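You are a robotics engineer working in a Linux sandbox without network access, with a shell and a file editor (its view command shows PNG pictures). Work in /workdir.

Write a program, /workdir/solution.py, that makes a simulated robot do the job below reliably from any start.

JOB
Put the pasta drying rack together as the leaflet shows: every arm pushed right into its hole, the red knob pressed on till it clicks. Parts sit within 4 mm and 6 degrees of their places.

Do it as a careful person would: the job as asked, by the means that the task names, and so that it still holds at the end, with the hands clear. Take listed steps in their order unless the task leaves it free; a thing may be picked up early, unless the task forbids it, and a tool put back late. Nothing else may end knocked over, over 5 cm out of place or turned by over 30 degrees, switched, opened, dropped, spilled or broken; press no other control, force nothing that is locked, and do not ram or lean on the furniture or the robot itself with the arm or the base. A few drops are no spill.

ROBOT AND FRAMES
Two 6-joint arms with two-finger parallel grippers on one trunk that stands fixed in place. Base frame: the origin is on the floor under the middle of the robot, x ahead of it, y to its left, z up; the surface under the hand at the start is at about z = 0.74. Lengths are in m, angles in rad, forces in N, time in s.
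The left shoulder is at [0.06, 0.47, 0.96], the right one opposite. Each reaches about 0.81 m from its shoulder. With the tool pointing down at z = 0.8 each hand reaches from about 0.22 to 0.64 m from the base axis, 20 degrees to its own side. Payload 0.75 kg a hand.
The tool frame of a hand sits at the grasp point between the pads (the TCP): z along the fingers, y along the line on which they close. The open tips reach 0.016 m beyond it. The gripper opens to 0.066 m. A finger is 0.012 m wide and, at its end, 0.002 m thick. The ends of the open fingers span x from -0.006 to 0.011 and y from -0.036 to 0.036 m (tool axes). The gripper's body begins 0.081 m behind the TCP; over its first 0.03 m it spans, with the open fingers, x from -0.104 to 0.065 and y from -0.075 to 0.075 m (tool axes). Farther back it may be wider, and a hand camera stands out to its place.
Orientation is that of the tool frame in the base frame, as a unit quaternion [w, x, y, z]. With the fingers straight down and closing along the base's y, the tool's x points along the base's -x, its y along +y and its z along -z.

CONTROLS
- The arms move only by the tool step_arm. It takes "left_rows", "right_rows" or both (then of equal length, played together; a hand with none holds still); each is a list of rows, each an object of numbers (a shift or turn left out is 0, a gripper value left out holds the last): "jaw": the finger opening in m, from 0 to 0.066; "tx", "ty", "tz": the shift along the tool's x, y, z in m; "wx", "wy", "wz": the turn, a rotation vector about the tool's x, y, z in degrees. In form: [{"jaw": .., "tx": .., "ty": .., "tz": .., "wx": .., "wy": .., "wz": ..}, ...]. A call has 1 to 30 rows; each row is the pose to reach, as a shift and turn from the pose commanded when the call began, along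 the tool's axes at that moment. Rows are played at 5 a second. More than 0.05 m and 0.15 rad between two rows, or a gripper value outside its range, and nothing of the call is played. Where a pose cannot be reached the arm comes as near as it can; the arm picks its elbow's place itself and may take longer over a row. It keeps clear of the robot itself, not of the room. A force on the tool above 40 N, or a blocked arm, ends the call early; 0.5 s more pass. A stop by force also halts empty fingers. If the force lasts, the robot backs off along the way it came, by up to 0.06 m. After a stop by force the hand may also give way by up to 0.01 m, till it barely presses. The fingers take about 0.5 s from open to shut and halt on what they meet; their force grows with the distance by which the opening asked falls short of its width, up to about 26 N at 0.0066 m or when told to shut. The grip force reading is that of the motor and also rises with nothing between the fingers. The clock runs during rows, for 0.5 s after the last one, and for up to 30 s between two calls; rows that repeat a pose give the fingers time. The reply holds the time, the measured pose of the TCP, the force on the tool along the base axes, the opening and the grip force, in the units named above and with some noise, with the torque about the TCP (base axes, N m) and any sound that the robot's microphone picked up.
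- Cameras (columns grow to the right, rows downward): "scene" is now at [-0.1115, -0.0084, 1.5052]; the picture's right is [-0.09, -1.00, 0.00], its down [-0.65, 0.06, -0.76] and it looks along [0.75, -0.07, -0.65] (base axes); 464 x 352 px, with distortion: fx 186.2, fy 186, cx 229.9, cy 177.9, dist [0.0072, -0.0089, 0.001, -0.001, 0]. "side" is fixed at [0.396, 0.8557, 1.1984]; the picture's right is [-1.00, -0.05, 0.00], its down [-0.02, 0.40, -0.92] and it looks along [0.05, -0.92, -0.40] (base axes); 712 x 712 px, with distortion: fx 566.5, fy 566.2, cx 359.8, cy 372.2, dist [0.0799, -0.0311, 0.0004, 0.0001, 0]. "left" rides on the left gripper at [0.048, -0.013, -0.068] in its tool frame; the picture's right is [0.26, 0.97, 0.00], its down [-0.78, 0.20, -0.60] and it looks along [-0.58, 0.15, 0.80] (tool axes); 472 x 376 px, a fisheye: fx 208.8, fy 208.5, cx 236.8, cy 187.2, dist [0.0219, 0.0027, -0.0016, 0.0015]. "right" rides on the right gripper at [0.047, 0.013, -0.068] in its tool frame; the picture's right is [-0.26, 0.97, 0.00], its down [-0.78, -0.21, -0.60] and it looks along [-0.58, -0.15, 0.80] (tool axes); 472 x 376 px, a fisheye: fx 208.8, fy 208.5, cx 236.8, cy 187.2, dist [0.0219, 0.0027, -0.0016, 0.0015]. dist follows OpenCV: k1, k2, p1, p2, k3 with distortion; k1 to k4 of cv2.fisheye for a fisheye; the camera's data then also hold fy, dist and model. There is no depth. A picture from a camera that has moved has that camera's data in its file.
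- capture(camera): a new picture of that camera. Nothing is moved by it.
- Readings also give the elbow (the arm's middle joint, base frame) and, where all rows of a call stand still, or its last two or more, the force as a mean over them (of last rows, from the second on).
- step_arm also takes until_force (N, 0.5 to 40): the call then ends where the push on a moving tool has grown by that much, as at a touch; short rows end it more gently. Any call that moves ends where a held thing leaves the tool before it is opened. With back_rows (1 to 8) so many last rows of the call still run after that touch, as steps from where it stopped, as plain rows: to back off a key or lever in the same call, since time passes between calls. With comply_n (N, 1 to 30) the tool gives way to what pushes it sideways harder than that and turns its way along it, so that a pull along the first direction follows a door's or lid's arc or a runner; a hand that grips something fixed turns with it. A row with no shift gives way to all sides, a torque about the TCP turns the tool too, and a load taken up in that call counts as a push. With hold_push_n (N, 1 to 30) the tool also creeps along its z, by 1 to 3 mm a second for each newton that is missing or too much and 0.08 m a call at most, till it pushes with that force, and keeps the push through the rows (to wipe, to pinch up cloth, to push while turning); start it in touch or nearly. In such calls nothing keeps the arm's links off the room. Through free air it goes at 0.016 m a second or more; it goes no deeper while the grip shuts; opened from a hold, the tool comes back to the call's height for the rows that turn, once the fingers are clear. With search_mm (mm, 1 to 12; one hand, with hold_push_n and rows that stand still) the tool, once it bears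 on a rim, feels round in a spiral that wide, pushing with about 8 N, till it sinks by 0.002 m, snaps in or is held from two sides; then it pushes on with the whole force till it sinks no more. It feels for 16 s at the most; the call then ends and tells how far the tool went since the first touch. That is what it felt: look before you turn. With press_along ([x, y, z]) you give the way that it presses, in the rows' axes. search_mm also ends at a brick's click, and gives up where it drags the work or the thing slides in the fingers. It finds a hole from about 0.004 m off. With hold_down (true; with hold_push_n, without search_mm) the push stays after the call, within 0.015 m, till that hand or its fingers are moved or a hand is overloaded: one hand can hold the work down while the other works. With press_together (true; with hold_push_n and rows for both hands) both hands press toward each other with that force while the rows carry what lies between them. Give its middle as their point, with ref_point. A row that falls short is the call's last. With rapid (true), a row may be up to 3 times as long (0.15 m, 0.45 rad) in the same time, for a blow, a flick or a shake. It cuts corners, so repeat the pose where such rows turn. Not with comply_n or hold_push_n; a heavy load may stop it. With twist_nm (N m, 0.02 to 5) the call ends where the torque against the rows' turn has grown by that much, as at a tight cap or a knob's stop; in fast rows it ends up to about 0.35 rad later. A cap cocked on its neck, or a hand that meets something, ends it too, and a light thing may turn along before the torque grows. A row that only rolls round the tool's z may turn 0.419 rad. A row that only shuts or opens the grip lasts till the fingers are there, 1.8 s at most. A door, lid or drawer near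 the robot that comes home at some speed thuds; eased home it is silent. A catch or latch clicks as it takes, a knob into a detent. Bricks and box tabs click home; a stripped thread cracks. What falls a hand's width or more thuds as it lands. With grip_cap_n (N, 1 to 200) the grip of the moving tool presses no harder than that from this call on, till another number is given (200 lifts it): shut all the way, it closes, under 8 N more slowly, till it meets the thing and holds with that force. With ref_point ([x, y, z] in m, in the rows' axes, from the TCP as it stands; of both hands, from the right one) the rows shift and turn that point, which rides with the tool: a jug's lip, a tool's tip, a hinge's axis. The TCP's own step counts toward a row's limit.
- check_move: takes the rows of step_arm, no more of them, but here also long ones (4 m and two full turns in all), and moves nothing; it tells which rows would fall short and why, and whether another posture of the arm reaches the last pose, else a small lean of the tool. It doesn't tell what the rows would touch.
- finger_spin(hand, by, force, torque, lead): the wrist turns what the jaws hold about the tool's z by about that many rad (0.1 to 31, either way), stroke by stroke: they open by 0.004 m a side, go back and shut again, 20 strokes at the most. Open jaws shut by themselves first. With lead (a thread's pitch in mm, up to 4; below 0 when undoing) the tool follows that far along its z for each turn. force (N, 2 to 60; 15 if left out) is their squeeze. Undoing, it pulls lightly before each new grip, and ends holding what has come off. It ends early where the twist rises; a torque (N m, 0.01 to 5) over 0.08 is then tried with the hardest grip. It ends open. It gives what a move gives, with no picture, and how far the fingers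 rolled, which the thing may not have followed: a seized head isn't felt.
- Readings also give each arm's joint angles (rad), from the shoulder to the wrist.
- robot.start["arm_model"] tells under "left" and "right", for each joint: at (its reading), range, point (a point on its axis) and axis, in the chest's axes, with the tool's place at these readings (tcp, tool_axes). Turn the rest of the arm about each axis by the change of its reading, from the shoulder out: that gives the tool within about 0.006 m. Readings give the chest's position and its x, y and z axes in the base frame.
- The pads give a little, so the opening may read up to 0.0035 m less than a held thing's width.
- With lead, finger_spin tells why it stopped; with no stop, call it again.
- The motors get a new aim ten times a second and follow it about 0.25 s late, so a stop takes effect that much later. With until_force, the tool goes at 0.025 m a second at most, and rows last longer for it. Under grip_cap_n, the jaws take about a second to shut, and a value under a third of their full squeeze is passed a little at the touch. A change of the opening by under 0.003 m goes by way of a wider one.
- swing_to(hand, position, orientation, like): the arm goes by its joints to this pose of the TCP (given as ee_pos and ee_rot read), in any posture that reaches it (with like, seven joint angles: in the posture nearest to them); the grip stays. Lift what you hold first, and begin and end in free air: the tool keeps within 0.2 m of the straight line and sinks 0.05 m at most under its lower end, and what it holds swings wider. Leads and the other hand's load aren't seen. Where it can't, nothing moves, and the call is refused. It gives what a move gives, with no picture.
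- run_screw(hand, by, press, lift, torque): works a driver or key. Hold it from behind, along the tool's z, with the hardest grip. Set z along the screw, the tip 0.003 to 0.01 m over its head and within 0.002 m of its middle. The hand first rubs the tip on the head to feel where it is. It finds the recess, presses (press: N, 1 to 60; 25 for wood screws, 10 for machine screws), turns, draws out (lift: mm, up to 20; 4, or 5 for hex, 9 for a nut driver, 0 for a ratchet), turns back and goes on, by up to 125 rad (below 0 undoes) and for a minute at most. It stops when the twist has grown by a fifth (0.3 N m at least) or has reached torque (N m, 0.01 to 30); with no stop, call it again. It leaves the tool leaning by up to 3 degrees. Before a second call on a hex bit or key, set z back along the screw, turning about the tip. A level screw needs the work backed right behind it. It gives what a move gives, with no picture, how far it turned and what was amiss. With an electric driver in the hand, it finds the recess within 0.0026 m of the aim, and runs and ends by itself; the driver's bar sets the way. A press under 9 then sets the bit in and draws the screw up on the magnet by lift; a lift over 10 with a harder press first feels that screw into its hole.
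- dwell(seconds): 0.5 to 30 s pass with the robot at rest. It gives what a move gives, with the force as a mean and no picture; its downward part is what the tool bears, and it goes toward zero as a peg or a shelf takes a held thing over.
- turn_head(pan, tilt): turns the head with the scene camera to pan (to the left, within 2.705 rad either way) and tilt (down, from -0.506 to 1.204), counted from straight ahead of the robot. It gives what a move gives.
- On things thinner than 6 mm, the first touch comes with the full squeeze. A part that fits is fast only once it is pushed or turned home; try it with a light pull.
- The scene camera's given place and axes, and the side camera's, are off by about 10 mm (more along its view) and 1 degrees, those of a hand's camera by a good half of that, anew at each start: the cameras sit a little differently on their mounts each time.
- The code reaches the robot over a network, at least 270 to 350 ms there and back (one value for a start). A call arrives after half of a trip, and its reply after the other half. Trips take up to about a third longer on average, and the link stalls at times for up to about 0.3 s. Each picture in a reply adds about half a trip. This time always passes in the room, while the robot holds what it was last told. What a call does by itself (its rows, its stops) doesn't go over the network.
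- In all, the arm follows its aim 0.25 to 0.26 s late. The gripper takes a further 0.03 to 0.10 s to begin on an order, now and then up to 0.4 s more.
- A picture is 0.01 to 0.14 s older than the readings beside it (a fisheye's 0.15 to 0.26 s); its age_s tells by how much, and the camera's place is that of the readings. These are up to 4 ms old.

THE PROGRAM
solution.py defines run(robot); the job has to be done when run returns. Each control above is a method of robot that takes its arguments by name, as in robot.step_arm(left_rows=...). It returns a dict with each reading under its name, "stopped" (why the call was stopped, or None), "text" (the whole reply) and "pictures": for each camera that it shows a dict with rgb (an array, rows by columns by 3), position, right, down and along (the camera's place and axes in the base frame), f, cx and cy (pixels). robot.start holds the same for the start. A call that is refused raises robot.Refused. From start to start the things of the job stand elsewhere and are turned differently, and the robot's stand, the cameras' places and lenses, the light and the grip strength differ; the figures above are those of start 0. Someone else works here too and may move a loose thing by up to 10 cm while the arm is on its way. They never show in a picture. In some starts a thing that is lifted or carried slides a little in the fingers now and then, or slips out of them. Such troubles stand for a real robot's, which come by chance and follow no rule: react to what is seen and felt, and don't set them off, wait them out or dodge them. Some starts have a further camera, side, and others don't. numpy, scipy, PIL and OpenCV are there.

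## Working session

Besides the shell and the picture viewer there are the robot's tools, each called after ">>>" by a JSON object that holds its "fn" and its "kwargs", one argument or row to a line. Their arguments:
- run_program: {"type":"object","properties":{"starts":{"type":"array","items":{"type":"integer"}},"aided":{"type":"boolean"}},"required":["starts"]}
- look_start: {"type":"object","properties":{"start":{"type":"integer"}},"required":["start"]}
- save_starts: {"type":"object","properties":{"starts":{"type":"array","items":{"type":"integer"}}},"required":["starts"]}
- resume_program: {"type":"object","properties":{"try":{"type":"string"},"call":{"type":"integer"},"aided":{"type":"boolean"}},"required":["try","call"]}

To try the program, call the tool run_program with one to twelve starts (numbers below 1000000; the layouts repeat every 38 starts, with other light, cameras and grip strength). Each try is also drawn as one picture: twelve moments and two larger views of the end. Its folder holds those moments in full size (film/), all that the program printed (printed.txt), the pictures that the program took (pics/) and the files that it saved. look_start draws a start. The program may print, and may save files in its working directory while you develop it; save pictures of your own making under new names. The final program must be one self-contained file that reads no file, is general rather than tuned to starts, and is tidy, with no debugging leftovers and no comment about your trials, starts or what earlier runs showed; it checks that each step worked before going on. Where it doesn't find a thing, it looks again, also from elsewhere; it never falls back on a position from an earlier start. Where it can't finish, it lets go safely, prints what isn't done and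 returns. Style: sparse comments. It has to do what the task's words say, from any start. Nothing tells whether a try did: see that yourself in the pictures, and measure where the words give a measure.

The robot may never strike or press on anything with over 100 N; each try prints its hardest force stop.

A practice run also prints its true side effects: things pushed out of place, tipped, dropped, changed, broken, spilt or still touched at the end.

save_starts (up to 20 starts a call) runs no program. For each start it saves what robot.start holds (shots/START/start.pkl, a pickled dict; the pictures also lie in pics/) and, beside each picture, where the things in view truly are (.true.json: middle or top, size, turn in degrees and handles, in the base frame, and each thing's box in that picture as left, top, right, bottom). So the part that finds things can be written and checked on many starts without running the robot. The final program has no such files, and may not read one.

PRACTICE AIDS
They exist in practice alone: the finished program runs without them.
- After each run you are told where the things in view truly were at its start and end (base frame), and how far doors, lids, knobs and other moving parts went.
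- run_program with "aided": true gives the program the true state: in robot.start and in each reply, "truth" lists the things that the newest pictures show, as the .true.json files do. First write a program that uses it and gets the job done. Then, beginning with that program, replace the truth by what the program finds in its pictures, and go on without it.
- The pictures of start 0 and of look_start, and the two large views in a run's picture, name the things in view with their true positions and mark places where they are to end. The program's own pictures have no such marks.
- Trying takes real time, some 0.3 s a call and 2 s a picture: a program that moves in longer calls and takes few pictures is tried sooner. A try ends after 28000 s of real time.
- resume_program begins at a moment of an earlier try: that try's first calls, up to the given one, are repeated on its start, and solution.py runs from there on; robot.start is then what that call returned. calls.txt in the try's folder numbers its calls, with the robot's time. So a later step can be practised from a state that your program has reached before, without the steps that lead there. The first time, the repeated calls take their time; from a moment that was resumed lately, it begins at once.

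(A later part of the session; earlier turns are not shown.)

```bash
cd /workdir && cat src/f_joint.py && cat src/c_tones.py
```

```text
# ---------------------------------------------------------------- fitting one part into another

@dataclass(eq=False)
class Part:
    name: str
    shape: object
    loose_shape: object  # where it lies ready
    lead_shape: object  # what shows of it from the side while it is held
    sunk_shape: object  # and once it is in its hole
    balls: np.ndarray
    width: float
    jaw: float
    tip: np.ndarray  # the end that goes in first, with z pointing the way in
    depth: float
    slant: float  # how far askew it may enter
    slip: tuple  # how far it may shift and turn in the fingers, its axis being z and the jaws' line y


DOWN = turn(X * np.pi)
POST = Part("post", post_shape, post_shape, post_shape, partial(post_shape, tenon=False), rod(Z * 0.02, Z * 0.228, 0.021),
            2 * POST_R, OPEN, DOWN, TENON_LENGTH, 1.8 * DEG, ([0.008, 0.001, 0.016], [0.02, 0.12, 0.04]))
DOWEL = Part("arm", dowel_shape, partial(dowel_shape, bright=-1), held_dowel_shape, partial(dowel_shape, span=(-DOWEL_HALF, 0.043)),
             rod(-Z * 0.069, Z * 0.069, 0.0065), 2 * DOWEL_R, 0.042, frame(Z * DOWEL_HALF), HOLE_DEPTH, 1.4 * DEG,
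             ([0.002, 0.001, 0.01], [0.02, 0.05, 0.01]))
STRAY = replace(DOWEL, name="stray arm", loose_shape=dowel_shape, jaw=0.032)
KNOB = Part("knob", knob_shape, knob_shape, knob_shape, partial(knob_shape, peg=False), np.array([[0, 0, 0, 0.0185], [0, 0, -0.022, 0.007]]),
            0.035, OPEN, frame(Z * PEG_END) @ DOWN, PEG_LENGTH, 2.5 * DEG, ([0.005, 0.001, 0.005], [0.15, 0.15, 0.01]))
DITHER = np.array([[0, 0], [0, 0], [1, 0], [-1, 0], [0, 1], [0, -1]]) * 0.0015


def locate(view, shape, T, cov, what, wide=False, others=()):
    """Fits the shape within cov of T; where that leaves doubt, also near the other poses, each with its cov."""
    fit = view.search(shape, T, cov) if wide else view.follow(shape, T, cov)
    for other in others:
        if fit.share < 0.72:
            other = view.search(shape, *other)
            fit = other if other.score > fit.score + 3 else fit
    if fit.share < 0.45 + 0.015 * fit.surprise:
        raise Unseen(f"the {what} wasn't seen where it should be")
    return fit


def in_fingers(T, shift, angle):
    """Covariance of the pose T in the hand, in its own axes, for a part that shifts and turns between the pads."""
    A = adjoint(inv(T) @ frame(PAD, between(Z, T[:3, 2])))
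    return A @ spread(shift, angle) @ A.T


def swung(held, angle):
    return frame(PAD) @ turn(Y * angle) @ frame(-PAD) @ held


def felt(arm, wide=True):
    """Looks how the held part sits in the fingers, where it may have slid or swung."""
    view = arm.look()
    guess, cov = view.tool @ arm.held, in_fingers(arm.held, *arm.part.slip)
    swings = [swung(arm.held, angle) for angle in (0, 0.5, -0.5, 1, -1, 1.5, 2)]
    others = [(view.tool @ T, in_fingers(T, *arm.part.slip) + in_fingers(T, [0.006, 0, 0.006], Y * 0.25)) for T in swings]
    fit = locate(view, arm.part.shape, guess, cov if wide else cov / 3, "held " + arm.part.name, wide, others)
    arm.held = inv(view.tool) @ (fit.pose if arm.part is POST else respun(fit.pose, guess))
    return view, fit


def awkward(part, G):
    """Whether the hand, so placed on the part, would be in the way at the hole."""
    if part is KNOB:
        return G[2, 2] > -0.47 or G[2, 0] > -0.3 or abs(G[2, 1]) > 0.22
    return part is STRAY or part is DOWEL and G[2, 2] < 0.31


class Joint:
    """A held part on its way into a hole of the site, with the other hand looking on from the side."""

    def __init__(self, arm, watcher, shape, site, seen, hole):
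        self.arm, self.watcher, self.part = arm, watcher, arm.part
        self.shape, self.seen, self.last, self.hole = shape, seen, seen, hole
        self.target, self.tip, self.snaps = site @ hole, arm.held @ arm.part.tip, arm.rig.snaps

    def offset(self):
        """The tip's pose in the hole's frame, by the arm's readings."""
        return inv(self.target) @ self.arm.pose @ self.tip

    def compare(self, view, site, part):
        """The tip's pose in the hole's frame as one picture shows it, and its covariance."""
        tip = part.pose @ self.part.tip
        offset = inv(site.pose @ self.hole) @ tip
        A, B, ray = adjoint(inv(tip) @ site.pose), adjoint(inv(self.part.tip)), np.r_[view.eye(tip), 0, 0, 0]
        cov = A @ inv(site.info) @ A.T + B @ inv(part.info) @ B.T + np.outer(ray, ray) * (0.003 * norm(ray) / self.part.width) ** 2
        return offset if self.part is POST else respun(offset, np.eye(4)), cov + spread(0.0003, 0.004)

    def covering(self, T):
        return [shell(placed(T, self.part.balls))] + list(finger_hulls(T @ inv(self.arm.held), self.arm.width))

    def side_view(self):
        """The watcher's picture, the site in it, and where the readings put the part."""
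        view = self.watcher.look()
        guess = self.seen @ self.hole @ self.offset() @ inv(self.part.tip)
        bare = view.without(self.covering(guess))
        site = locate(bare, self.shape, self.last, spread(0.003, 0.025), "hole", others=[(self.last, spread(0.012, 0.05))])
        self.last = site.pose
        return view, site, guess

    def own_view(self, view, part, offset, cov):
        guess, A = part.pose @ self.part.tip @ inv(offset) @ inv(self.hole), adjoint(self.hole)
        view, swing = view.without(self.covering(part.pose)[:1]), in_fingers(self.arm.held @ self.part.tip, 0, Y * 0.05)
        try:
            site = locate(view, self.shape, guess, A @ (cov + swing + spread(0.002, 0.02)) @ A.T, "hole")
        except Unseen:
            return []
        offset, cov = self.compare(view, site, part)
        return [(offset, cov + swing)]

    def check_spiral(self, view, T):
        """The holes repeat along their spiral; only the tenon tells whether the post's fit is on the right turn of it."""
        scores = {i: view.refine(post_shape, T @ SPIRAL[i], spread(0.002, 0.02)).score + 3 * (i == 0) for i in range(-3, 4)}
        best = max(scores, key=scores.get)
        if best:
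            self.arm.held, self.arm.origin = self.arm.held @ SPIRAL[best], self.arm.origin @ SPIRAL[best]
            raise Trouble("the post faces another way than it seemed to")

    def measure(self, wide=False):
        """Corrects the tip's place from both hands' pictures; tells whether all that should show it did."""
        arm, before = self.arm, self.arm.held
        own = felt(arm, wide) if wide or self.part is not POST else None
        if self.part is DOWEL and awkward(DOWEL, inv(arm.held)):
            raise Stuck("the arm has swung in the fingers")
        if wide or self.part is KNOB:
            self.tip = arm.held @ inv(before) @ self.tip
        view, site, guess = self.side_view()
        cov = spread(*((0.008, 0.04) if wide else (0.003, 0.025)), self.part.tip[:3, 3])
        cov += in_fingers(arm.held, 0, Y * (0.1 if wide else 0.02))
        view = view if wide else view.without(self.covering(guess)[1:])
        part = locate(view, self.part.lead_shape, guess, cov, self.part.name, wide)
        if wide and self.part is POST:
            self.check_spiral(view, part.pose)
        estimates = [self.compare(view, site, part)]
        if self.part is not POST:
            estimates += self.own_view(*own, *estimates[0])
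        self.seen, self.tip = site.pose, inv(arm.pose) @ self.target @ fuse(estimates)
        if self.part is DOWEL:
            # The hand's own camera can't tell how a dowel has swung between the pads.
            swing = rotvec(between(arm.held[:3, 2], arm.pose[:3, :3].T @ part.pose[:3, 2]))[1]
            arm.held = swung(arm.held, swing)
        return len(estimates) > 1 or self.part is POST

    def progress(self):
        """Where the tip is in the hole's frame, and how far the hole has given way."""
        view, site, T = self.side_view()
        if self.part is not DOWEL:
            cov = spread(0.003, 0.025, self.part.tip[:3, 3])
            T = locate(view.without(self.covering(T)[1:]), self.part.sunk_shape, T, cov, self.part.name).pose
        hole = site.pose @ self.hole
        return (inv(hole) @ T @ self.part.tip)[:3, 3], (inv(self.seen @ self.hole) @ hole)[2, 3]

    def stand_off(self, distance):
        """Brings the tip before the hole, coming from behind so that no joint has slack on the way in."""
        self.arm.slide(*[self.target @ frame(-Z * d) @ inv(self.tip) for d in (distance + 0.007, distance)])

    def creep(self, aside, advance):
        x = self.offset()[:3, 3]
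        self.arm.nudge(self.target[:3, :3] @ np.r_[0.8 * (aside - x[:2]) * (x[2] < -0.001), advance])

    def push(self, distance):
        n = int(abs(distance) / 0.004) + 1
        self.arm.nudge(*np.outer(np.arange(1, n + 1) / n, self.target[:3, 2] * distance))

    def back_off(self, distance):
        if self.offset()[2, 3] > -distance:
            self.push(-distance - self.offset()[2, 3])

    def align(self):
        for k in range(6):
            self.stand_off(0.013)
            sure = self.measure()
            x = gap(frame(-Z * 0.013), self.offset())
            if norm(x[:3]) < 0.005 and norm(x[3:]) < self.part.slant * (1 + k / 4) and (sure or k > 2):
                return
        raise Trouble(f"the {self.part.name} wouldn't line up")

    def try_hole(self, aside):
        self.align()
        for _ in range(7):
            x = self.offset()[:3, 3]
            if x[2] > -0.005 and norm(x[:2] - aside) < 0.0007:
                break
            self.creep(aside, np.clip(0.6 * (-0.003 - x[2]), -0.003, 0.004))
        for _ in range(3):
            self.creep(aside, min(0.004, self.part.depth - 0.003 - self.offset()[2, 3]))
        tip = self.progress()[0]
        if 0.0025 < tip[2] <= 0.006:
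            self.push(0.005)
            tip = self.progress()[0]
        return tip[2] if norm(tip[:2]) < 0.007 else 0

    def enter(self):
        """Gets the tip a little way into the hole, and tells how far."""
        try:
            self.measure(wide=True)
            for aside in DITHER:
                depth = self.try_hole(aside)
                if depth > 0.006:
                    return depth
                self.back_off(0.008)
            raise Trouble(f"the {self.part.name} wouldn't go in")
        except Trouble:
            self.back_off(0.03)
            raise

    def drive(self, depth):
        """Pushes the post on until it bottoms, and tells whether it is right in."""
        with suppress(Trouble):
            self.push(TENON_LENGTH - depth + 0.002)
            for _ in range(6):
                before, depth = depth, self.progress()[0][2]
                if depth > TENON_LENGTH - 0.002 or depth < before + 0.0005:
                    break
                self.push(0.004)
        return depth > TENON_LENGTH - 0.004

    def stroke(self, depth):
        """Sends a dowel home with fingers that slide along it: held fast, it would wedge in the loose post."""
        self.arm.grip(0, 1)
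        with suppress(Trouble):
            for _ in range(4):
                self.push(max(HOLE_DEPTH + 0.005 - depth, 0.006))
                (_, _, depth), give = self.progress()
                if depth > HOLE_DEPTH + 0.005 or give > 0.012 and depth > 0.015:
                    break

    def press(self):
        """Presses the knob on. It is fast if it clicks, or else if the post comes along at a light pull."""
        arm, rig = self.arm, self.arm.rig
        for force in (4, 8, 14, 22):
            if rig.snaps == self.snaps:
                rig.call("step_arm", **{arm.side + "_rows": [{}] * 10}, hold_push_n=force, press_along=(-arm.pose[2, :3]).tolist())
        arm.resync()
        if rig.snaps > self.snaps:
            return True
        self.push(-0.011)
        (_, _, depth), give = self.progress()
        fast = depth > PEG_LENGTH - 0.004 and give < -0.003
        self.push(0.001 - give if fast else -0.02)
        return fast


# ---------------------------------------------------------------- finding things from afar
# A stencil's rows are points of a thing with a weight: above 0 on it, below 0 just beside it.

CELL = 0.004
FIELD = np.stack(np.meshgrid(np.arange(0.12, 0.92, CELL), np.arange(-0.72, 0.72, CELL), 0, indexing="ij"), -1)[:, :, 0]

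# Log brightness, red over green and green over blue, all against the table: mean, then spread.
TONES = {"table": [[0, 0, 0], [0.18, 0.025, 0.035]], "wood": [[-0.15, 0.045, 0.075], [0.22, 0.03, 0.045]],
         "foot": [[-0.4, 0.26, 0.14], [0.25, 0.06, 0.08]], "board": [[-0.9, -0.01, -0.07], [0.25, 0.06, 0.1]],
         "knob": [[-0.8, 0.75, 0], [0.45, 0.22, 0.25]]}


def lattice(xs, ys, zs):
    return np.array(list(itertools.product(xs, ys, zs)), float)


def stencil(on, beside):
    return np.vstack([np.c_[P, np.full(len(P), sign / len(P))] for P, sign in ((on, 1), (beside, -1))])


def bar_stencil(r, z0, z1):
    along, off = np.linspace(z0 + r / 2, z1 - r / 2, 14), 1.25 * r + 0.007
    ends = lattice([0], [-r / 2, 0, r / 2], [z0 - off, z1 + off])
    return stencil(lattice([0], [-r / 3, r / 3], along), np.vstack([lattice([0], [-off, off], along), ends]))


FOOT_STENCIL = stencil(np.vstack([outline(h, h, 0.02)[::2, :3] for h in (0.072, 0.045)]),
                       outline(0.095, 0.095, 0.035)[:, :3]) - [0, 0, FOOT_HEIGHT / 2, 0]
RUNGS = [frame([x, 0, 0.018], aim(np.pi / 2, 0)) for x in np.arange(-0.14, 0.036, 0.002)]
POST_STENCIL = bar_stencil(POST_R, TENON_LENGTH, POST_LENGTH)
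STRAY_STENCIL = stencil(lattice([0], [0], np.linspace(-0.07, 0.07, 15)),
                        np.vstack([lattice([0], [-0.004, 0, 0.004], [-0.11, -0.1, -0.09, 0.09, 0.1, 0.11]),
                                   lattice([0], [-0.015, 0.015], np.linspace(-0.07, 0.07, 8))]))
RUNG_STENCIL = stencil(*[lattice([0], off, [-0.03, -0.015, 0, 0.015, 0.03]) for off in ([-0.02, 0.02], [-0.002, 0.002])])
BOARD_STENCIL = np.vstack([stencil(*[np.vstack([outline(0.155 + d, 0.095 + d, 0.02)[::2, :3] for d in rings])
                                     for rings in ((-0.018, -0.007), (0.012, 0.025))]),
                           stencil(*[lattice(np.arange(0.05, 0.13, 0.015) * s, [-0.047, 0.047], [0.01]) for s in (1, -1)]) * [1, 1, 1, 0.25]])
KNOB_STENCIL = stencil(arc(0.012, 0, 0, np.pi, 8)[:, :3], arc(0.034, 0, 0, np.pi, 12)[:, :3])


class Overview:
    """A picture sorted by colour and laid out on level planes."""

    def __init__(self, view):
        self.view, self.planes = view, {}
        r, g, b = np.log(cv2.GaussianBlur(view.rgb, (0, 0), 0.6) + 8).transpose(2, 0, 1)
        light = (r + g + b) / 3
        tone = np.dstack([light, r - g + 0.18 * light, g - b + 0.15 * light])
        uv = view.project(FIELD[45:170:3, 55:-55:3] + Z * TABLE)
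        self.tone = tone - np.median(view.sample(uv, tone)[view.sample(uv, view.free) > 0.99], 0)
        odds = {name: np.exp(-0.5 * (((self.tone - mean) / size) ** 2).sum(2)) for name, (mean, size) in TONES.items()}
        self.maps = {name: np.float32(p / (sum(odds.values()) + 0.005)) * view.free for name, p in odds.items()}

    def plane(self, name, z):
        if (name, z) not in self.planes:
            self.planes[name, z] = np.pad(self.view.sample(self.view.project(FIELD + Z * z), self.maps[name]), 80)
        return self.planes[name, z]

    def rate(self, name, marks, T):
        return self.view.sample(self.view.project(apply(T, marks[:, :3])), self.maps[name]) @ marks[:, 3]

    def rungs(self, board):
        """The dowels that lie square in the board's rests."""
        scores = np.array([[self.rate("board", RUNG_STENCIL, board @ T @ turn(X * a)) for a in (0, -0.25, 0.25)] for T in RUNGS])
        return [board @ T for k, T in enumerate(RUNGS)
                if scores[k, 0] > 0.25 and scores[max(k - 15, 0):k + 16].argmax() == 3 * min(k, 15)]

    def strays(self, known):
        """Dowels that lie anywhere else: light, thin streaks that don't belong to the known balls."""
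        light, size = self.tone[..., 0], 11 if self.view.fisheye else 5
        ridge = light - cv2.morphologyEx(light, cv2.MORPH_OPEN, cv2.getStructuringElement(cv2.MORPH_ELLIPSE, (size, size)))
        familiar = cv2.erode(np.uint8(cv2.blur(sum(self.maps[name] for name in TONES), (5, 5)) > 0.4), np.ones((13, 13)))
        pale = cv2.dilate(self.maps["table"] + self.maps["wood"], np.ones((3, 3)))
        free = self.view.without(shell(known).reshape(len(known), -1, 3)).free
        self.maps["streak"], self.planes = ridge ** 2 / (ridge ** 2 + 0.06 ** 2) * pale * familiar * free, {}
        return self.scan("streak", STRAY_STENCIL, stances(TABLE + 0.014, 176, 4, aim(0, 0)), 0.3, 0.06)

    def open_table(self):
        """For each cell of the field, how far the bare table reaches round it."""
        bare = self.view.sample(self.view.project(FIELD + Z * TABLE), self.maps["table"] + self.maps["wood"])
        return cv2.distanceTransform(np.uint8(cv2.blur(bare, (5, 5)) > 0.5), cv2.DIST_L2, 3) * CELL

    def scan(self, name, marks, stances, least, apart=0.1):
        """The likeliest poses of a thing that rests in one of the stances."""
        scores = np.zeros((len(stances),) + FIELD.shape[:2], np.float32)
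        for score, T in zip(scores, stances):
            for (x, y, z), weight in zip(apply(T, marks[:, :3]), marks[:, 3]):
                i, j = 80 + round(x / CELL), 80 + round(y / CELL)
                score += float(weight) * self.plane(name, round(z, 3))[i:i + len(score), j:j + score.shape[1]]
        best, found = scores.max(0), []
        while best.max() > least and len(found) < 4:
            i, j = np.unravel_index(best.argmax(), best.shape)
            found.append(frame(FIELD[i, j]) @ stances[scores[:, i, j].argmax()])
            best[norm(FIELD - FIELD[i, j], axis=2) < apart] = 0
        return found

    @cached_property
    def boards(self):
        return self.scan("board", BOARD_STENCIL, stances(BOARD_TOP, 357, 3), 0.5, 0.17)[:2]

    def find(self, name, known):
        if name == "stray arm":
            return self.strays(known)
        if name == "foot":
            return self.scan("foot", FOOT_STENCIL, stances(FOOT_TOP, 87, 3), 0.4)
        if name == "post":
            return self.scan("wood", POST_STENCIL, stances(TABLE + 0.003), 0.45)
        if name == "knob":
            return self.scan("knob", KNOB_STENCIL, stances(TABLE + 0.031), 0.35)
        return [T for board in self.boards for T in self.rungs(board)]


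def stances(z, span=0, step=1, R=np.eye(3)):
    return [frame(Z * z, rot(Z * a * DEG) @ R) for a in np.arange(0, span + step / 2, step)]
```

```bash
cd /workdir && head -c 9000 runs/051_start151/dev.txt; cat tools/sm.py; cat build.sh
```

```text
   0 STEP prepare ()
   9 STEP g ()
  11 SURVEY t=14 real=11 foot [ 0.56  -0.004] [([0.556, -0.019, 0.753], 146.0, 0)] {'post': 3, 'arm': 8, 'knob': 4, 'stray arm': 0} {}
  14    see foot 0.94 1 [-9.2  1.3  0.   1.5 -0.5 -5.8]
  14     foot [ 0.5591 -0.0175] 54 [([0.556, -0.019, 0.753], 146.0, 0)]
  16    see foot 0.89 1 [ 0.8  6.6 -2.7  2.1 -1.5  0.3]
  16     foot [ 0.5578 -0.0227] 54 [([0.556, -0.019, 0.753], 146.0, 0)]
  18    see foot 0.92 1 [ 6.4  4.9  2.   2.2 -1.  -0.1]
  18     foot [ 0.5613 -0.0217] 54 [([0.556, -0.019, 0.753], 146.0, 0)]
  20    see foot 0.88 0 [ 4.6  7.2  2.   1.3 -0.1 -0.1]
  20     foot [ 0.5616 -0.0169] 54 [([0.556, -0.019, 0.753], 146.0, 0)]
  22    see foot 0.92 0 [-0.1  6.   0.8  1.7 -0.6 -0.1]
  22     foot [ 0.5605 -0.0191] 54 [([0.556, -0.019, 0.753], 146.0, 0)]
  27    see foot 0.80 1 [-17.2  11.6  -5.3   1.9   2.6  -1.9]
  27     foot [ 0.5574 -0.021 ] 52 [([0.556, -0.019, 0.753], 146.0, 0)]
  29    see foot 0.83 1 [-7.5  4.7  9.3 -0.9  2.2  0.5]
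  29     foot [ 0.5512 -0.0162] 53 [([0.556, -0.019, 0.753], 146.0, 0)]
  31    see foot 0.89 0 [ 1.7 -3.2 -4.9  1.2  0.7  1.2]
  31     foot [ 0.5599 -0.0172] 54 [([0.556, -0.019, 0.753], 146.0, 0)]
  33    see foot 0.91 1 [ -3.7   8.5 -13.4   2.8   1.   -0.5]
  33     foot [ 0.5624 -0.0186] 53 [([0.556, -0.019, 0.753], 146.0, 0)]
  35    see foot 0.90 1 [-8.8 11.2 -8.3  2.4  1.6 -0.4]
  35     foot [ 0.5595 -0.0196] 53 [([0.556, -0.019, 0.753], 146.0, 0)]
  37   misfit max 2.0 rms 0.52
  37   errors [array([ 1.1, -0.1, -0. , -3.2, -1.1,  4. ]), array([-0.3, -0.1,  0. , -1. ,  0.5, -1.3])] [-0.0006 -0.0174  0.    ]
  37 STEP draw_foot ()
  38 SURVEY t=51 real=39 foot [ 0.56  -0.024] [([0.556, -0.019, 0.753], 146.0, 0)] {'post': 3, 'arm': 8, 'knob': 4, 'stray arm': 0} {}
  38   place [0.47 0.  ] [ 0.56  -0.024]
  41    see foot 0.91 1 [ 1.3  1.6  1.1  0.8 -0.3 -4.5]
  41     foot [ 0.5601 -0.0232] 56 [([0.556, -0.019, 0.753], 146.0, 0)]
  49 STEP set_post ()
  52 MOVED rack foot [ 0.556 -0.019  0.753] [0.481 0.003 0.753] 0
  52 SURVEY t=77 real=55 foot [0.484 0.   ] [([0.481, 0.003, 0.753], 146.0, 0)] {'post': 3, 'arm': 8, 'knob': 4, 'stray arm': 0} {}
  55    see post 0.89 2 [35.   2.2 13.1 -0.5 -2.   0.7]
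  55 TROUBLE Trouble('the post is out of reach') [('set_post', 1678), ('fetch_any', 1547), ('fetch', 1532)]
  60 SURVEY t=89 real=63 foot [0.484 0.   ] [([0.481, 0.003, 0.753], 146.0, 0)] {'post': 3, 'arm': 8, 'knob': 4, 'stray arm': 0} {}
  63    see post 0.86 18 [129.6  16.4   0.   -0.2  -1.    2. ]
  63 TROUBLE Trouble('the post is out of reach') [('set_post', 1678), ('fetch_any', 1547), ('fetch', 1532)]
  68 SURVEY t=100 real=70 foot [0.484 0.   ] [([0.481, 0.003, 0.753], 146.0, 0)] {'post': 3, 'arm': 8, 'knob': 4, 'stray arm': 0} {}
  68 TROUBLE Trouble('the post is out of reach') [('set_post', 1678), ('fetch_any', 1546)]
  71 SURVEY t=103 real=72 foot [0.484 0.   ] [([0.481, 0.003, 0.753], 146.0, 0)] {'post': 3, 'arm': 8, 'knob': 4, 'stray arm': 0} {}
  74    see post 0.85 1 [32.7  4.1  3.6  0.1 -1.   0.8]
  74 TROUBLE Trouble('the post is out of reach') [('set_post', 1678), ('fetch_any', 1547), ('fetch', 1532)]
  79 SURVEY t=116 real=80 foot [0.484 0.   ] [([0.481, 0.003, 0.753], 146.0, 0)] {'post': 3, 'arm': 8, 'knob': 4, 'stray arm': 0} {}
  79 TROUBLE Trouble('the post is out of reach') [('set_post', 1678), ('fetch_any', 1546)]
  82 SURVEY t=119 real=83 foot [0.484 0.   ] [([0.481, 0.003, 0.753], 146.0, 0)] {'post': 3, 'arm': 8, 'knob': 4, 'stray arm': 0} {}
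  85    see post 0.81 20 [139.   20.1   2.   -0.2  -1.4   2.2]
  85 TROUBLE Trouble('the post is out of reach') [('set_post', 1678), ('fetch_any', 1547), ('fetch', 1532)]
  90 SURVEY t=130 real=89 foot [0.484 0.   ] [([0.481, 0.003, 0.753], 146.0, 0)] {'post': 3, 'arm': 8, 'knob': 4, 'stray arm': 0} {}
  97   seek post 2
  97 TROUBLE Trouble('the post is out of reach') [('set_post', 1678), ('fetch_any', 1546)]
 101 SURVEY t=143 real=98 foot [0.484 0.   ] [([0.481, 0.003, 0.753], 146.0, 0)] {'post': 3, 'arm': 8, 'knob': 4, 'stray arm': 0} {}
 108   seek post 2
 111    see post 0.86 15 [113.1 -26.9  -1.2   0.   -0.5   0.7]
 111 TROUBLE Trouble('the post is out of reach') [('set_post', 1678), ('fetch_any', 1547), ('fetch', 1532)]
 113 STEP stand_clear ()
 117 SURVEY t=164 real=110 foot [0.484 0.   ] [([0.481, 0.003, 0.753], 146.0, 0)] {'post': 2, 'arm': 8, 'knob': 4, 'stray arm': 0} {}
 117 END real=110 {'step_arm': 23, 'swing_to': 40, 'capture': 27, 'turn_head': 5}
import sys,glob,re
pat=re.compile(sys.argv[2] if len(sys.argv)>2 else 'TROUBLE|NOTE|REFUSED|END|Error|MOVED top')
w=int(sys.argv[3]) if len(sys.argv)>3 else 200
for d in sorted(glob.glob(f'/workdir/runs/{sys.argv[1]}*'),key=lambda s:int(s.split('start')[-1])):
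    print('==',d.split('/')[-1])
    for l in open(d+'/dev.txt'):
        if pat.search(l): print(re.sub(r' +',' ',l.rstrip().replace('[([','').replace(', 0)]','').replace('array','').replace('(the readings are from after the stop); the commanded pose is now the measured one',''))[:w])
#!/bin/sh
# usage: build.sh [experiment]
if [ -n "$1" ]; then cat src/*.py exp/dev.py exp/$1.py > solution.py; else cat src/*.py > solution.py; fi
python -m py_compile solution.py
```

```bash
cd /workdir && cat exp/dev.py | head -220; cat tools/dv.py
```

```text
import pickle,time,traceback,sys
np.set_printoptions(precision=4, suppress=True, linewidth=200)
class _Log:
    n=0; f=open('log.pkl','wb')
    def append(s,x): pickle.dump(x,s.f); s.f.flush(); s.n+=1
    def __len__(s): return s.n
SPENT={}; LOG=_Log(); NOTES=[]; DEV=open('dev.txt','w'); T0=time.time(); ROB=[None]; JOB=[None]
def say(*a): print('%4d'%(len(LOG)-1),*a,file=DEV,flush=True)
class Logged:
    def __init__(s,r):
        s._r=r; s.start=r.start; s.Refused=r.Refused; LOG.append(('start',{},r.start)); s.truth=r.start.get('truth') or []; ROB[0]=s; s.known={}; s.watch()
    def watch(s):
        for n in ('rack foot','rack post','top knob'):
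            for t in s.thing(n):
                c=np.array(t['centre'])
                if n in s.known and norm(c-s.known[n])>0.02 and c[2]<0.88 and (n!='top knob' or c[2]<.78): say('MOVED',n,s.known[n],c,t['tilt'])
                s.known[n]=c
    def __getattr__(s,n):
        f=getattr(s._r,n)
        def g(**k):
            t0=time.time()
            try: o=f(**k); SPENT[n]=SPENT.get(n,0)+time.time()-t0
            except s.Refused as e: say("REFUSED",n,e); raise
            LOG.append((n,k,o))
            if o.get('pictures') and 'truth' in o: s.truth=o['truth']; s.watch()
            ex=[l for l in o['text'].split('\n') if not l.startswith(('t:','left_','right_','chest','head','taken','left joints allow','right joints allow','every row','stops so far'))]
            if ex: say('NOTE',n,ex)
            return o
        return g
    def thing(s,n): return [t for t in s.truth if t['name']==n]
def mm(x): return (np.asarray(x)*np.repeat([1000,1/DEG],3)[:len(x)]).round(1)
def tr(n):
    return [(t['centre'],t['yaw'],t['tilt']) for t in ROB[0].thing(n) if n!='drying arm' or t['centre'][2]>.8]
def true_depths():
    r=ROB[0]; p=r.thing('rack post'); f=r.known.get('rack foot')
    if not p or f is None: return None
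    c=np.array(p[0]['centre']); out={}
    for t in r.thing('drying arm'):
        d=np.array(t['centre'])
        if d[2]>.83:
            ax=c+(c-f)*[1,1,0]*(d[2]-c[2])/0.105; i=int(round((d[2]-0.8505)/0.01662)); out[i]=round(1000*(0.095-norm((d-ax)[:2])),1)
    return dict(sorted((k,float(v)) for k,v in out.items()))
def hook(cls,name,after=None,before=None):
    f=getattr(cls,name) if cls else globals()[name]
    def g(*a,**k):
        if before: before(*a,**k)
        o=f(*a,**k)
        if after: after(o,*a,**k)
        return o
    setattr(cls,name,g) if cls else globals().__setitem__(name,g)
_vi=View.__init__
def _init(s,*a,**k): _vi(s,*a,**k); s.call=len(LOG)-1
View.__init__=_init
def keep(view,shape,fit,tag): NOTES.append(dict(call=view.call,tag=tag,share=fit.share,T=fit.pose,cam=view.pose,uv=np.float32(view.project(apply(fit.pose,shape(view.eye(fit.pose))[:,:3])))))
_loc=locate
def locate(view,shape,T,cov,what,wide=False,others=()):
    fit=view.search(shape,T,cov) if wide else view.follow(shape,T,cov)
    for o in others:
      if fit.share<0.72:
        f2=view.search(shape,*o)
        if f2.score>fit.score+3: say('   wider',what,'%.2f %.2f'%(fit.share,f2.share),'%.1f %.1f'%(fit.score,f2.score),mm(gap(T,f2.pose)),mm(gap(T,fit.pose))); fit=f2
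    keep(view,shape,fit,what); NOTES[-1].update(prior=T,cov=cov,free=np.packbits(view.free>0.5))
    if wide or fit.share<0.6 or fit.surprise>6: say('   see',what,'%.2f %.0f'%(fit.share,fit.surprise),mm(gap(T,fit.pose)))
    class V:
        search=follow=staticmethod(lambda *a:fit)
    return _loc(V,shape,T,cov,what,wide)
hook(Joint,'compare',lambda o,s,v,a,b:say('     cmp %.2f %.2f'%(a.share,b.share),mm(gap(np.eye(4),o[0])),'sd',mm(np.sqrt(np.diag(o[1])))[:5],'read',mm(gap(np.eye(4),s.offset()))[:5]))
hook(Joint,'progress',lambda o,s:say('   progress',mm(np.array([o[0][2],o[1]])),mm(o[0][:2]),'%.0fN'%s.arm.reading('grasp_force'),true_depths() if s.part is DOWEL else tr({POST:'rack post',KNOB:'top knob'}[s.part]),[t[2] for t in tr('rack post')]))
hook(Joint,'creep',lambda o,s,*a:say('      creep',mm(s.offset()[:3,3])))
hook(Job,'survey',lambda o,s:say('SURVEY t=%d real=%d'%(s.state['t'],time.time()-T0),'foot',s.foot[:2,3],tr('rack foot'),{p.name:len(v) for p,v in s.spots.items()},true_depths()))
hook(Job,'close_on',lambda o,s,arm,part,*a:say('  gripped',arm.side,part.name,arm.width,mm(gap(a[-1],inv(o)))))
hook(Job,'turn_rack',lambda o,s,a:say('  turned',s.rack[:2,3],'%.0f'%(heading(s.rack[:,0])/DEG),tr('rack post'),tr('rack foot')),lambda s,a:say('TURN %.0f'%(a/DEG),'%.0f'%(heading(s.rack[:,0])/DEG),tr('rack post')))
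hook(Job,'register',lambda o,s:say('  errors',[(a.error/DEG).round(1) for a in s.arms],s.skew))
hook(Job,'work_place',lambda o,s:say('  place',o[:2],s.foot[:2,3]))
hook(Job,'see_foot',lambda o,s,*a:say('    foot',o[0][:2,3],'%.0f'%(heading(o[0][:,0])/DEG),tr('rack foot')))
_ls=least_squares
def least_squares(*a,**k):
    f=_ls(*a,**k); say('  misfit max %.1f rms %.2f'%(np.abs(f.fun).max(),np.sqrt((f.fun**2).mean()))); return f
def _g(o,s,arm,i): say('  gauge',i,'%.1f'%(1000*o[0]),true_depths())
hook(Job,'gauge',_g)
hook(Job,'seek',lambda o,s,n:(n!='foot' or s.pan) and say('  seek',n,len(o)))
hook(Job,'recognise',lambda o,s,v,p,T:p is KNOB and say('  knob seen',o[:3,3],'tilt %.0f head %.0f'%(np.arccos(o[2,2])/DEG,heading(o[:,2])/DEG),tr('top knob')))
hook(Joint,'press',lambda o,s:say('  pressed',o,tr('top knob')))
def loose(): return [(t['name'][-4:],t['centre'],t['yaw']) for t in ROB[0].truth if t['name'] in('drying arm','rack post') and t['centre'][2]<.8 and not .7685<t['centre'][2]<.7715]
hook(Job,'put_back',lambda o,s,a:say('PUT BACK'))
hook(Job,'survey',lambda o,s:(s.spots[STRAY] or loose()) and say('  STRAYS',[(x.pose[:2,3].round(3).tolist(),round(heading(x.pose[:,2])/DEG)) for x in s.spots[STRAY]],loose()))
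hook(Job,'recover',None,lambda s,t:(say('TROUBLE',repr(sys.exc_info()[1]),[(f.name,f.lineno) for f in traceback.extract_tb(sys.exc_info()[2])][1:])))
def _a(s,step):
    JOB[0]=s; name=getattr(step,'func',step).__name__; a=getattr(step,'args',()); say('STEP',name,a)
    st={k:v for k,v in s.__dict__.items() if k in KEEP}; st['arms']=[{k:v for k,v in arm.__dict__.items() if k in('command','bias','error','mount','camera_fix')} for arm in s.arms]
    STATES[len(LOG)-1]=pickle.dumps((name,a,st))
STATES={}; KEEP=('skew','foot','rack','count','tried','pan')
hook(Job,'attempt',None,_a)
main=run
def run(robot):
    try: main(Logged(robot))
    except Exception: say(traceback.format_exc()); print('CRASH',repr(sys.exc_info()[1]))
    finally:
        say('END real=%d'%(time.time()-T0),{k:int(v) for k,v in SPENT.items()}); pickle.dump(NOTES,open('notes.pkl','wb')); pickle.dump(STATES,open('states.pkl','wb'))
import sys,glob,pickle,json,time
sys.path.insert(0,'/workdir/tools')
for f in sorted(glob.glob('/workdir/src/[a-y]_*.py')): exec(compile(open(f).read(),f,'exec'))
np.set_printoptions(precision=4, suppress=True, linewidth=170)
import cam
def q2R(q): return Rotation.from_quat([q[1],q[2],q[3],q[0]]).as_matrix()
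def tool(o,h): return frame(o[h+'_ee_pos'],q2R(o[h+'_ee_rot']))
def load(run):
    f=open((glob.glob(f'/workdir/runs/{run}/log.pkl')+glob.glob(f'/workdir/runs/{run}*/log.pkl'))[0],'rb'); L=[]
    while True:
        try: x=pickle.load(f)
        except Exception: return L
        if isinstance(x,list): return x
        L.append(x)
def shots(L,c):
    last=None
    for i,l in enumerate(L):
        n,o=l[0],l[2]
        if 'left_ee_pos' in o: last=o
        if n=='capture' and c in o['pictures']: yield i,o['pictures'][c],last,o.get('truth')
def draw(v,items,sc=2,gamma=1):
    im=cv2.resize((255*(v.rgb[...,::-1]/255)**gamma*(0.7+0.3*v.free[...,None])).astype(np.uint8),None,fx=sc,fy=sc,interpolation=cv2.INTER_CUBIC)
    for (shape,T),c in zip(items,[(255,0,0),(0,255,0),(255,255,0),(255,0,255),(0,0,255)]*9):
        for u in v.project(apply(T,shape(v.eye(T))[:,:3])): cv2.circle(im,tuple(int(a) for a in np.clip((u+0.5)*sc,-1e4,1e4)),1,c,-1)
    return im
def crop(im,c,half,sc):
    c=np.clip((np.array(c)+.5)*sc,0,[im.shape[1],im.shape[0]]).astype(int); return cv2.copyMakeBorder(im,half,half,half,half,0)[c[1]:c[1]+2*half,c[0]:c[0]+2*half]
def sheet(ims,cols,out='/workdir/tmp/a.png',labels=None):
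    h=max(i.shape[0] for i in ims); w=max(i.shape[1] for i in ims); S=np.zeros(((len(ims)+cols-1)//cols*h,cols*w,3),np.uint8)
    for k,im in enumerate(ims):
        im=im.copy()
        if labels: cv2.putText(im,str(labels[k]),(3,14),0,0.5,(0,255,0),1)
        S[k//cols*h:k//cols*h+im.shape[0],k%cols*w:k%cols*w+im.shape[1]]=im
    cv2.imwrite(out,S)
def bundle(items,mk,g0,gs,iters=6,scale=None,reaches=(2,2)):
    # items: [view,T,cov,prior,arg]; mk(g,arg)->shape ; shared parameters g
    g=np.array(g0,float); gs=np.array(gs,float); n=len(g)
    for it in range(iters):
        Hs=np.diag(gs**-2.); bs=(g0-g)/gs**2; sh=[]
        for I in items:
            v,T,cov,prior,arg=I; f=v.refine(mk(g,arg),T,cov,reaches,prior); I[1]=T=f.pose; sh.append(f.share); eye=v.eye(T)
            E=mk(g,arg)(eye); uv,nr,pol,J=v.linearise(T,E); off,w,seen=v.probe(uv,nr,pol,2); w=w/(1+(off/0.7)**2)**2
            try: Jg=np.stack([((mk(g+np.eye(n)[i]*1e-6,arg)(eye)[:,:3]-E[:,:3])*J[:,:3]).sum(1)/1e-6 for i in range(n)],1)
            except ValueError: continue
            A=np.c_[Jg,J]; H=A.T@(A*w[:,None]); b=A.T@(w*off); H[n:,n:]+=inv(cov)*.5; b[n:]+=inv(cov)*.5@gap(T,prior)
            K=H[:n,n:]@inv(H[n:,n:]); Hs+=H[:n,:n]-K@H[n:,:n]; bs+=b[:n]-K@b[n:]
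        g=g+np.linalg.solve(Hs,bs); print(it,'share %.3f'%np.mean(sh),(g*(1000 if scale is None else np.array(scale))).round(2))
    print('sd',(np.sqrt(np.diag(inv(Hs)))*0.3*(1000 if scale is None else np.array(scale))).round(2))
    return g
def notes(run): return pickle.load(open((glob.glob(f'/workdir/runs/{run}/notes.pkl')+glob.glob(f'/workdir/runs/{run}*/notes.pkl'))[0],'rb'))
def noteview(L,n):
    c=[k for k in L[n['call']][2]['pictures']][0]; v=View(L[n['call']][2]['pictures'][c],n.get('cam'))
    if 'tool' in n:
        v=v.without(finger_hulls(n['tool'],n['width']))
    return v
def commands(L,upto):
    cmd={s:tool(L[0][2],s) for s in ('left','right')}
    for n,k,o in L[:upto+1]:
        if n=='swing_to': cmd[k['hand']]=frame(k['position'],q2R(k['orientation']))
        for s in cmd:
            if n=='step_arm' and s+'_rows' in k:
                x=k[s+'_rows'][-1]; cmd[s]=cmd[s]@twist(np.array([x.get(a,0) for a in ('tx','ty','tz','wx','wy','wz')])*np.repeat([1,DEG],3))
    return cmd
def nview(L,n):
    v=View(list(L[n['call']][2]['pictures'].values())[0],n['cam'])
    if 'free' in n: v.free=np.float32(np.unpackbits(n['free'])[:v.free.size].reshape(v.free.shape))
    return v
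```

```bash
cd /workdir && cat src/d_arm.py; ls runs | grep -E '^04[79]' | tr '\n' ' '
```

```text
# ---------------------------------------------------------------- arm geometry and path planning

SHOULDER = np.array([0.06, -0.47, 0.96])
UPPER, FORE, HAND, BEND = 0.30594, 0.3, 0.2, 0.1974
LOW = np.array([-3.054, -1.815, 0.035, -3.054, -1.833, -3.054])
HIGH = np.array([3.054, 1.2217, 3.107, 3.054, 2.199, 3.054])

# Bodies are sets of balls: x, y, z, radius.
FINGER = np.array([[3, 2, 11, 6], [3, 4, 0, 9], [3, 7, -13, 13], [-7, 11, -28, 13], [14, 11, -28, 13],
                   [-10, 15, -42, 15], [18, 15, -42, 15], [3, 18, -62, 22]]) / 1000
PALM = np.array([[x, y, -85, 20] for x in (-11, 17) for y in (-60, -30, 0, 30, 60)]
                + [[56, 13, -80, 14], [-4, 0, -110, 32], [0, 0, -145, 37], [0, 0, -175, 35], [0, 0, -200, 35],
                   [-80, 0, -112, 30], [-45, 0, -120, 20]]) / 1000
NOTHING = np.zeros((0, 4))


def rod(a, b, r):
    n = int(norm(np.subtract(b, a)) / max(1.2 * r, 0.015)) + 2
    return np.c_[np.linspace(a, b, n), np.full(n, r)]


def placed(T, balls):
    return np.c_[apply(T, balls[:, :3]), balls[:, 3]]


def shell(balls):
    """Points on the skin of the balls."""
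    return (balls[:, None, :3] + balls[:, None, 3:] * unit(lattice(*[(-1, 0, 1)] * 3))).reshape(-1, 3)


RAILS = np.vstack([rod([-0.135, y, 0.009], [0.028, y, 0.009], 0.008) for y in (-0.047, 0.047)])


def spin(axis, angles):
    return rot(np.outer(angles, axis))


class Chain:
    """Kinematics of one arm, for many postures at once; the left arm mirrors the right."""

    def __init__(self, side):
        self.flip = np.array([1, -1.0 if side == "left" else 1, 1])
        self.shoulder = SHOULDER * self.flip

    def links(self, q):
        q = np.atleast_2d(q)
        base = spin(Z, q[:, 0])
        elbow = SHOULDER + (base @ spin(Y, q[:, 1] + BEND))[..., 2] * UPPER
        fore = base @ spin(Y, q[:, 1] + q[:, 2])
        wrist = elbow + fore[..., 2] * FORE
        R = fore @ spin(Z, q[:, 3]) @ spin(Y, q[:, 4]) @ spin(Z, q[:, 5])
        T = np.tile(np.eye(4), (len(q), 1, 1))
        T[:, :3, :3], T[:, :3, 3] = R * np.outer(self.flip, self.flip), (wrist + R[..., 2] * HAND) * self.flip
        return elbow * self.flip, wrist * self.flip, T

    def forward(self, q):
        T = self.links(q)[2]
        return T if np.ndim(q) == 2 else T[0]

    def inverse(self, T):
        """Both wrist solutions for each pose, and their margin to the limits (below 0: out of reach)."""
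        T = np.reshape(T, (-1, 4, 4))
        R = T[:, :3, :3] * np.outer(self.flip, self.flip)
        w = T[:, :3, 3] * self.flip - R[..., 2] * HAND - SHOULDER
        reach = norm(w, axis=1)
        d = np.clip(reach, 0.05, UPPER + FORE - 1e-6)
        yaw, lean = np.arctan2(w[:, 1], w[:, 0]), np.arctan2(norm(w[:, :2], axis=1), w[:, 2])
        upper = lean - np.arccos((UPPER ** 2 + d * d - FORE ** 2) / (2 * UPPER * d))
        fore = lean + np.arccos((FORE ** 2 + d * d - UPPER ** 2) / (2 * FORE * d))
        W = (spin(Z, yaw) @ spin(Y, fore)).transpose(0, 2, 1) @ R
        q = np.stack([np.c_[yaw, upper - BEND, fore - upper + BEND, np.arctan2(s * W[:, 1, 2], s * W[:, 0, 2]),
                            s * np.arccos(np.clip(W[:, 2, 2], -1, 1)), np.arctan2(s * W[:, 2, 1], -s * W[:, 2, 0])]
                      for s in (1, -1)], 1)
        margin = np.minimum(np.minimum(q - LOW, HIGH - q).min(2), 6 * (UPPER + FORE - reach)[:, None])
        return q, margin

    def trace(self, poses, q):
        """The postures that lead on from q through the poses; None if the arm can't follow."""
        path = []
        for options, margin in zip(*self.inverse(np.array(poses))):
            k = np.abs(options - q).max(1).argmin()
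            if margin[k] < 0 or np.abs(options[k] - q).max() > 1.7:
                return None
            q = options[k]
            path.append(q)

    def ease(self, tracks, branch=0):
        """Postures along each track of poses, and how easily the arm follows it (below 0: it can't)."""
        q, margin = self.inverse(np.array(tracks))
        q = q[:, branch].reshape(len(tracks), -1, 6)
        margin = np.minimum(margin[:, branch].reshape(q.shape[:2]), np.abs(q[..., 4]) - 0.15).min(1)
        return q, np.clip(1.3 - np.abs(np.diff(q, axis=1, prepend=q[:, :1])).max((1, 2)), None, margin.clip(None, 0.35))

    def body(self, q, width, load=NOTHING):
        """Balls of fingers, load, palm and arm, in that order, for each posture."""
        elbow, wrist, T = self.links(q)
        finger = FINGER + [0, width / 2, 0, 0]
        hand = np.vstack([finger, finger * [1, -1, 1, 1], load, PALM * np.r_[self.flip, 1]])
        centres = hand[:, :3] @ T[:, :3, :3].transpose(0, 2, 1) + T[:, None, :3, 3]
        arm = [wrist + (elbow - wrist) * t for t in np.linspace(0.13, 1, 7)] + [(elbow + self.shoulder) / 2]
        radii = np.r_[hand[:, 3], [0.036] * 6, 0.05, 0.05]
        centres = np.concatenate([centres, np.stack(arm, 1)], 1)
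        return np.concatenate([centres, np.broadcast_to(radii[:, None], centres.shape[:2] + (1,))], 2)


def spacing(bodies, balls):
    """For each ball of each body, the room to the nearest of the other balls."""
    if not len(balls):
        return np.ones(bodies.shape[:2])
    P, O = np.float32(bodies[..., :3].reshape(-1, 3)), np.float32(balls[:, :3])
    near = [(np.sqrt(np.maximum((p * p).sum(1)[:, None] - 2 * p @ O.T + (O * O).sum(1), 0)) - np.float32(balls[:, 3])).min(1)
            for p in np.array_split(P, len(P) // 4000 + 1)]
    return np.concatenate(near).reshape(bodies.shape[:2]) - bodies[..., 3]


def steps(a, b, size=0.06):
    n = int(np.abs((b - a) * [1, 1, 1, 0.55, 0.55, 0.45]).max() / size) + 1
    return a + np.outer(np.arange(1, n + 1) / n, b - a)


def find_path(chain, start, goal, room):
    """Via postures from start to goal that keep clear of everything; room rates postures."""
    rng = np.random.default_rng(1)
    ends = room(np.array([start, goal]))
    nodes = [start, goal]
    for q in (start, goal):
        T = chain.forward(q)
        for up, back in ((0.06, 0), (0, 0.06), (0.06, 0.06), (0.15, 0.03), (0.1, 0.12), (0.25, 0.1)):
            lifted = chain.trace([frame(Z * up * t) @ T @ frame(-Z * back * t) for t in (0.3, 0.6, 1)], q)
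            nodes += [] if lifted is None else [lifted[-1]]
    mixes = start + np.outer(rng.random(60), goal - start) + rng.normal([0, -0.35, 0, 0, 0, 0], 0.3, (60, 6))
    mixes = np.clip(mixes, LOW + 0.1, HIGH - 0.1)
    nodes = np.vstack([nodes, mixes[room(mixes) > 0.05][:16]])
    cost = norm((nodes[:, None] - nodes) * [1, 1, 1, 0.3, 0.4, 0.2], axis=2) + 0.05
    checked = set()
    while True:
        total, before = dijkstra(np.where(np.isfinite(cost), cost, 0), indices=0, return_predecessors=True)
        if not np.isfinite(total[1]):
            return None
        route = [1]
        while route[0]:
            route.insert(0, before[route[0]])
        fresh = [edge for edge in zip(route, route[1:]) if edge not in checked]
        if not fresh:
            return nodes[route]
        for a, b in fresh:
            path = steps(nodes[a], nodes[b], 0.025)
            free, tips = room(path), chain.forward(path)[:, :3, 3]
            away = norm(tips[:, None] - chain.forward(nodes[:2])[:, :3, 3], axis=2)
            needed = np.minimum((ends - 0.004 + 0.1 * away).min(1), 0.015)
            wanted = np.minimum((ends + 0.4 * away).min(1), 0.05)
            cost[a, b] += np.inf if (free < needed).any() else 12 * np.maximum(wanted - free, 0).sum()
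            checked.add((a, b))


047_start100 047_start102 047_start103 047_start104 047_start105 047_start106 047_start107 047_start108 047_start109 047_start110 047_start111 047_start113 049_start126 049_start127 049_start128 049_start129 049_start130 049_start131 049_start132 049_start133 049_start134 049_start135 049_start136 049_start137 
```

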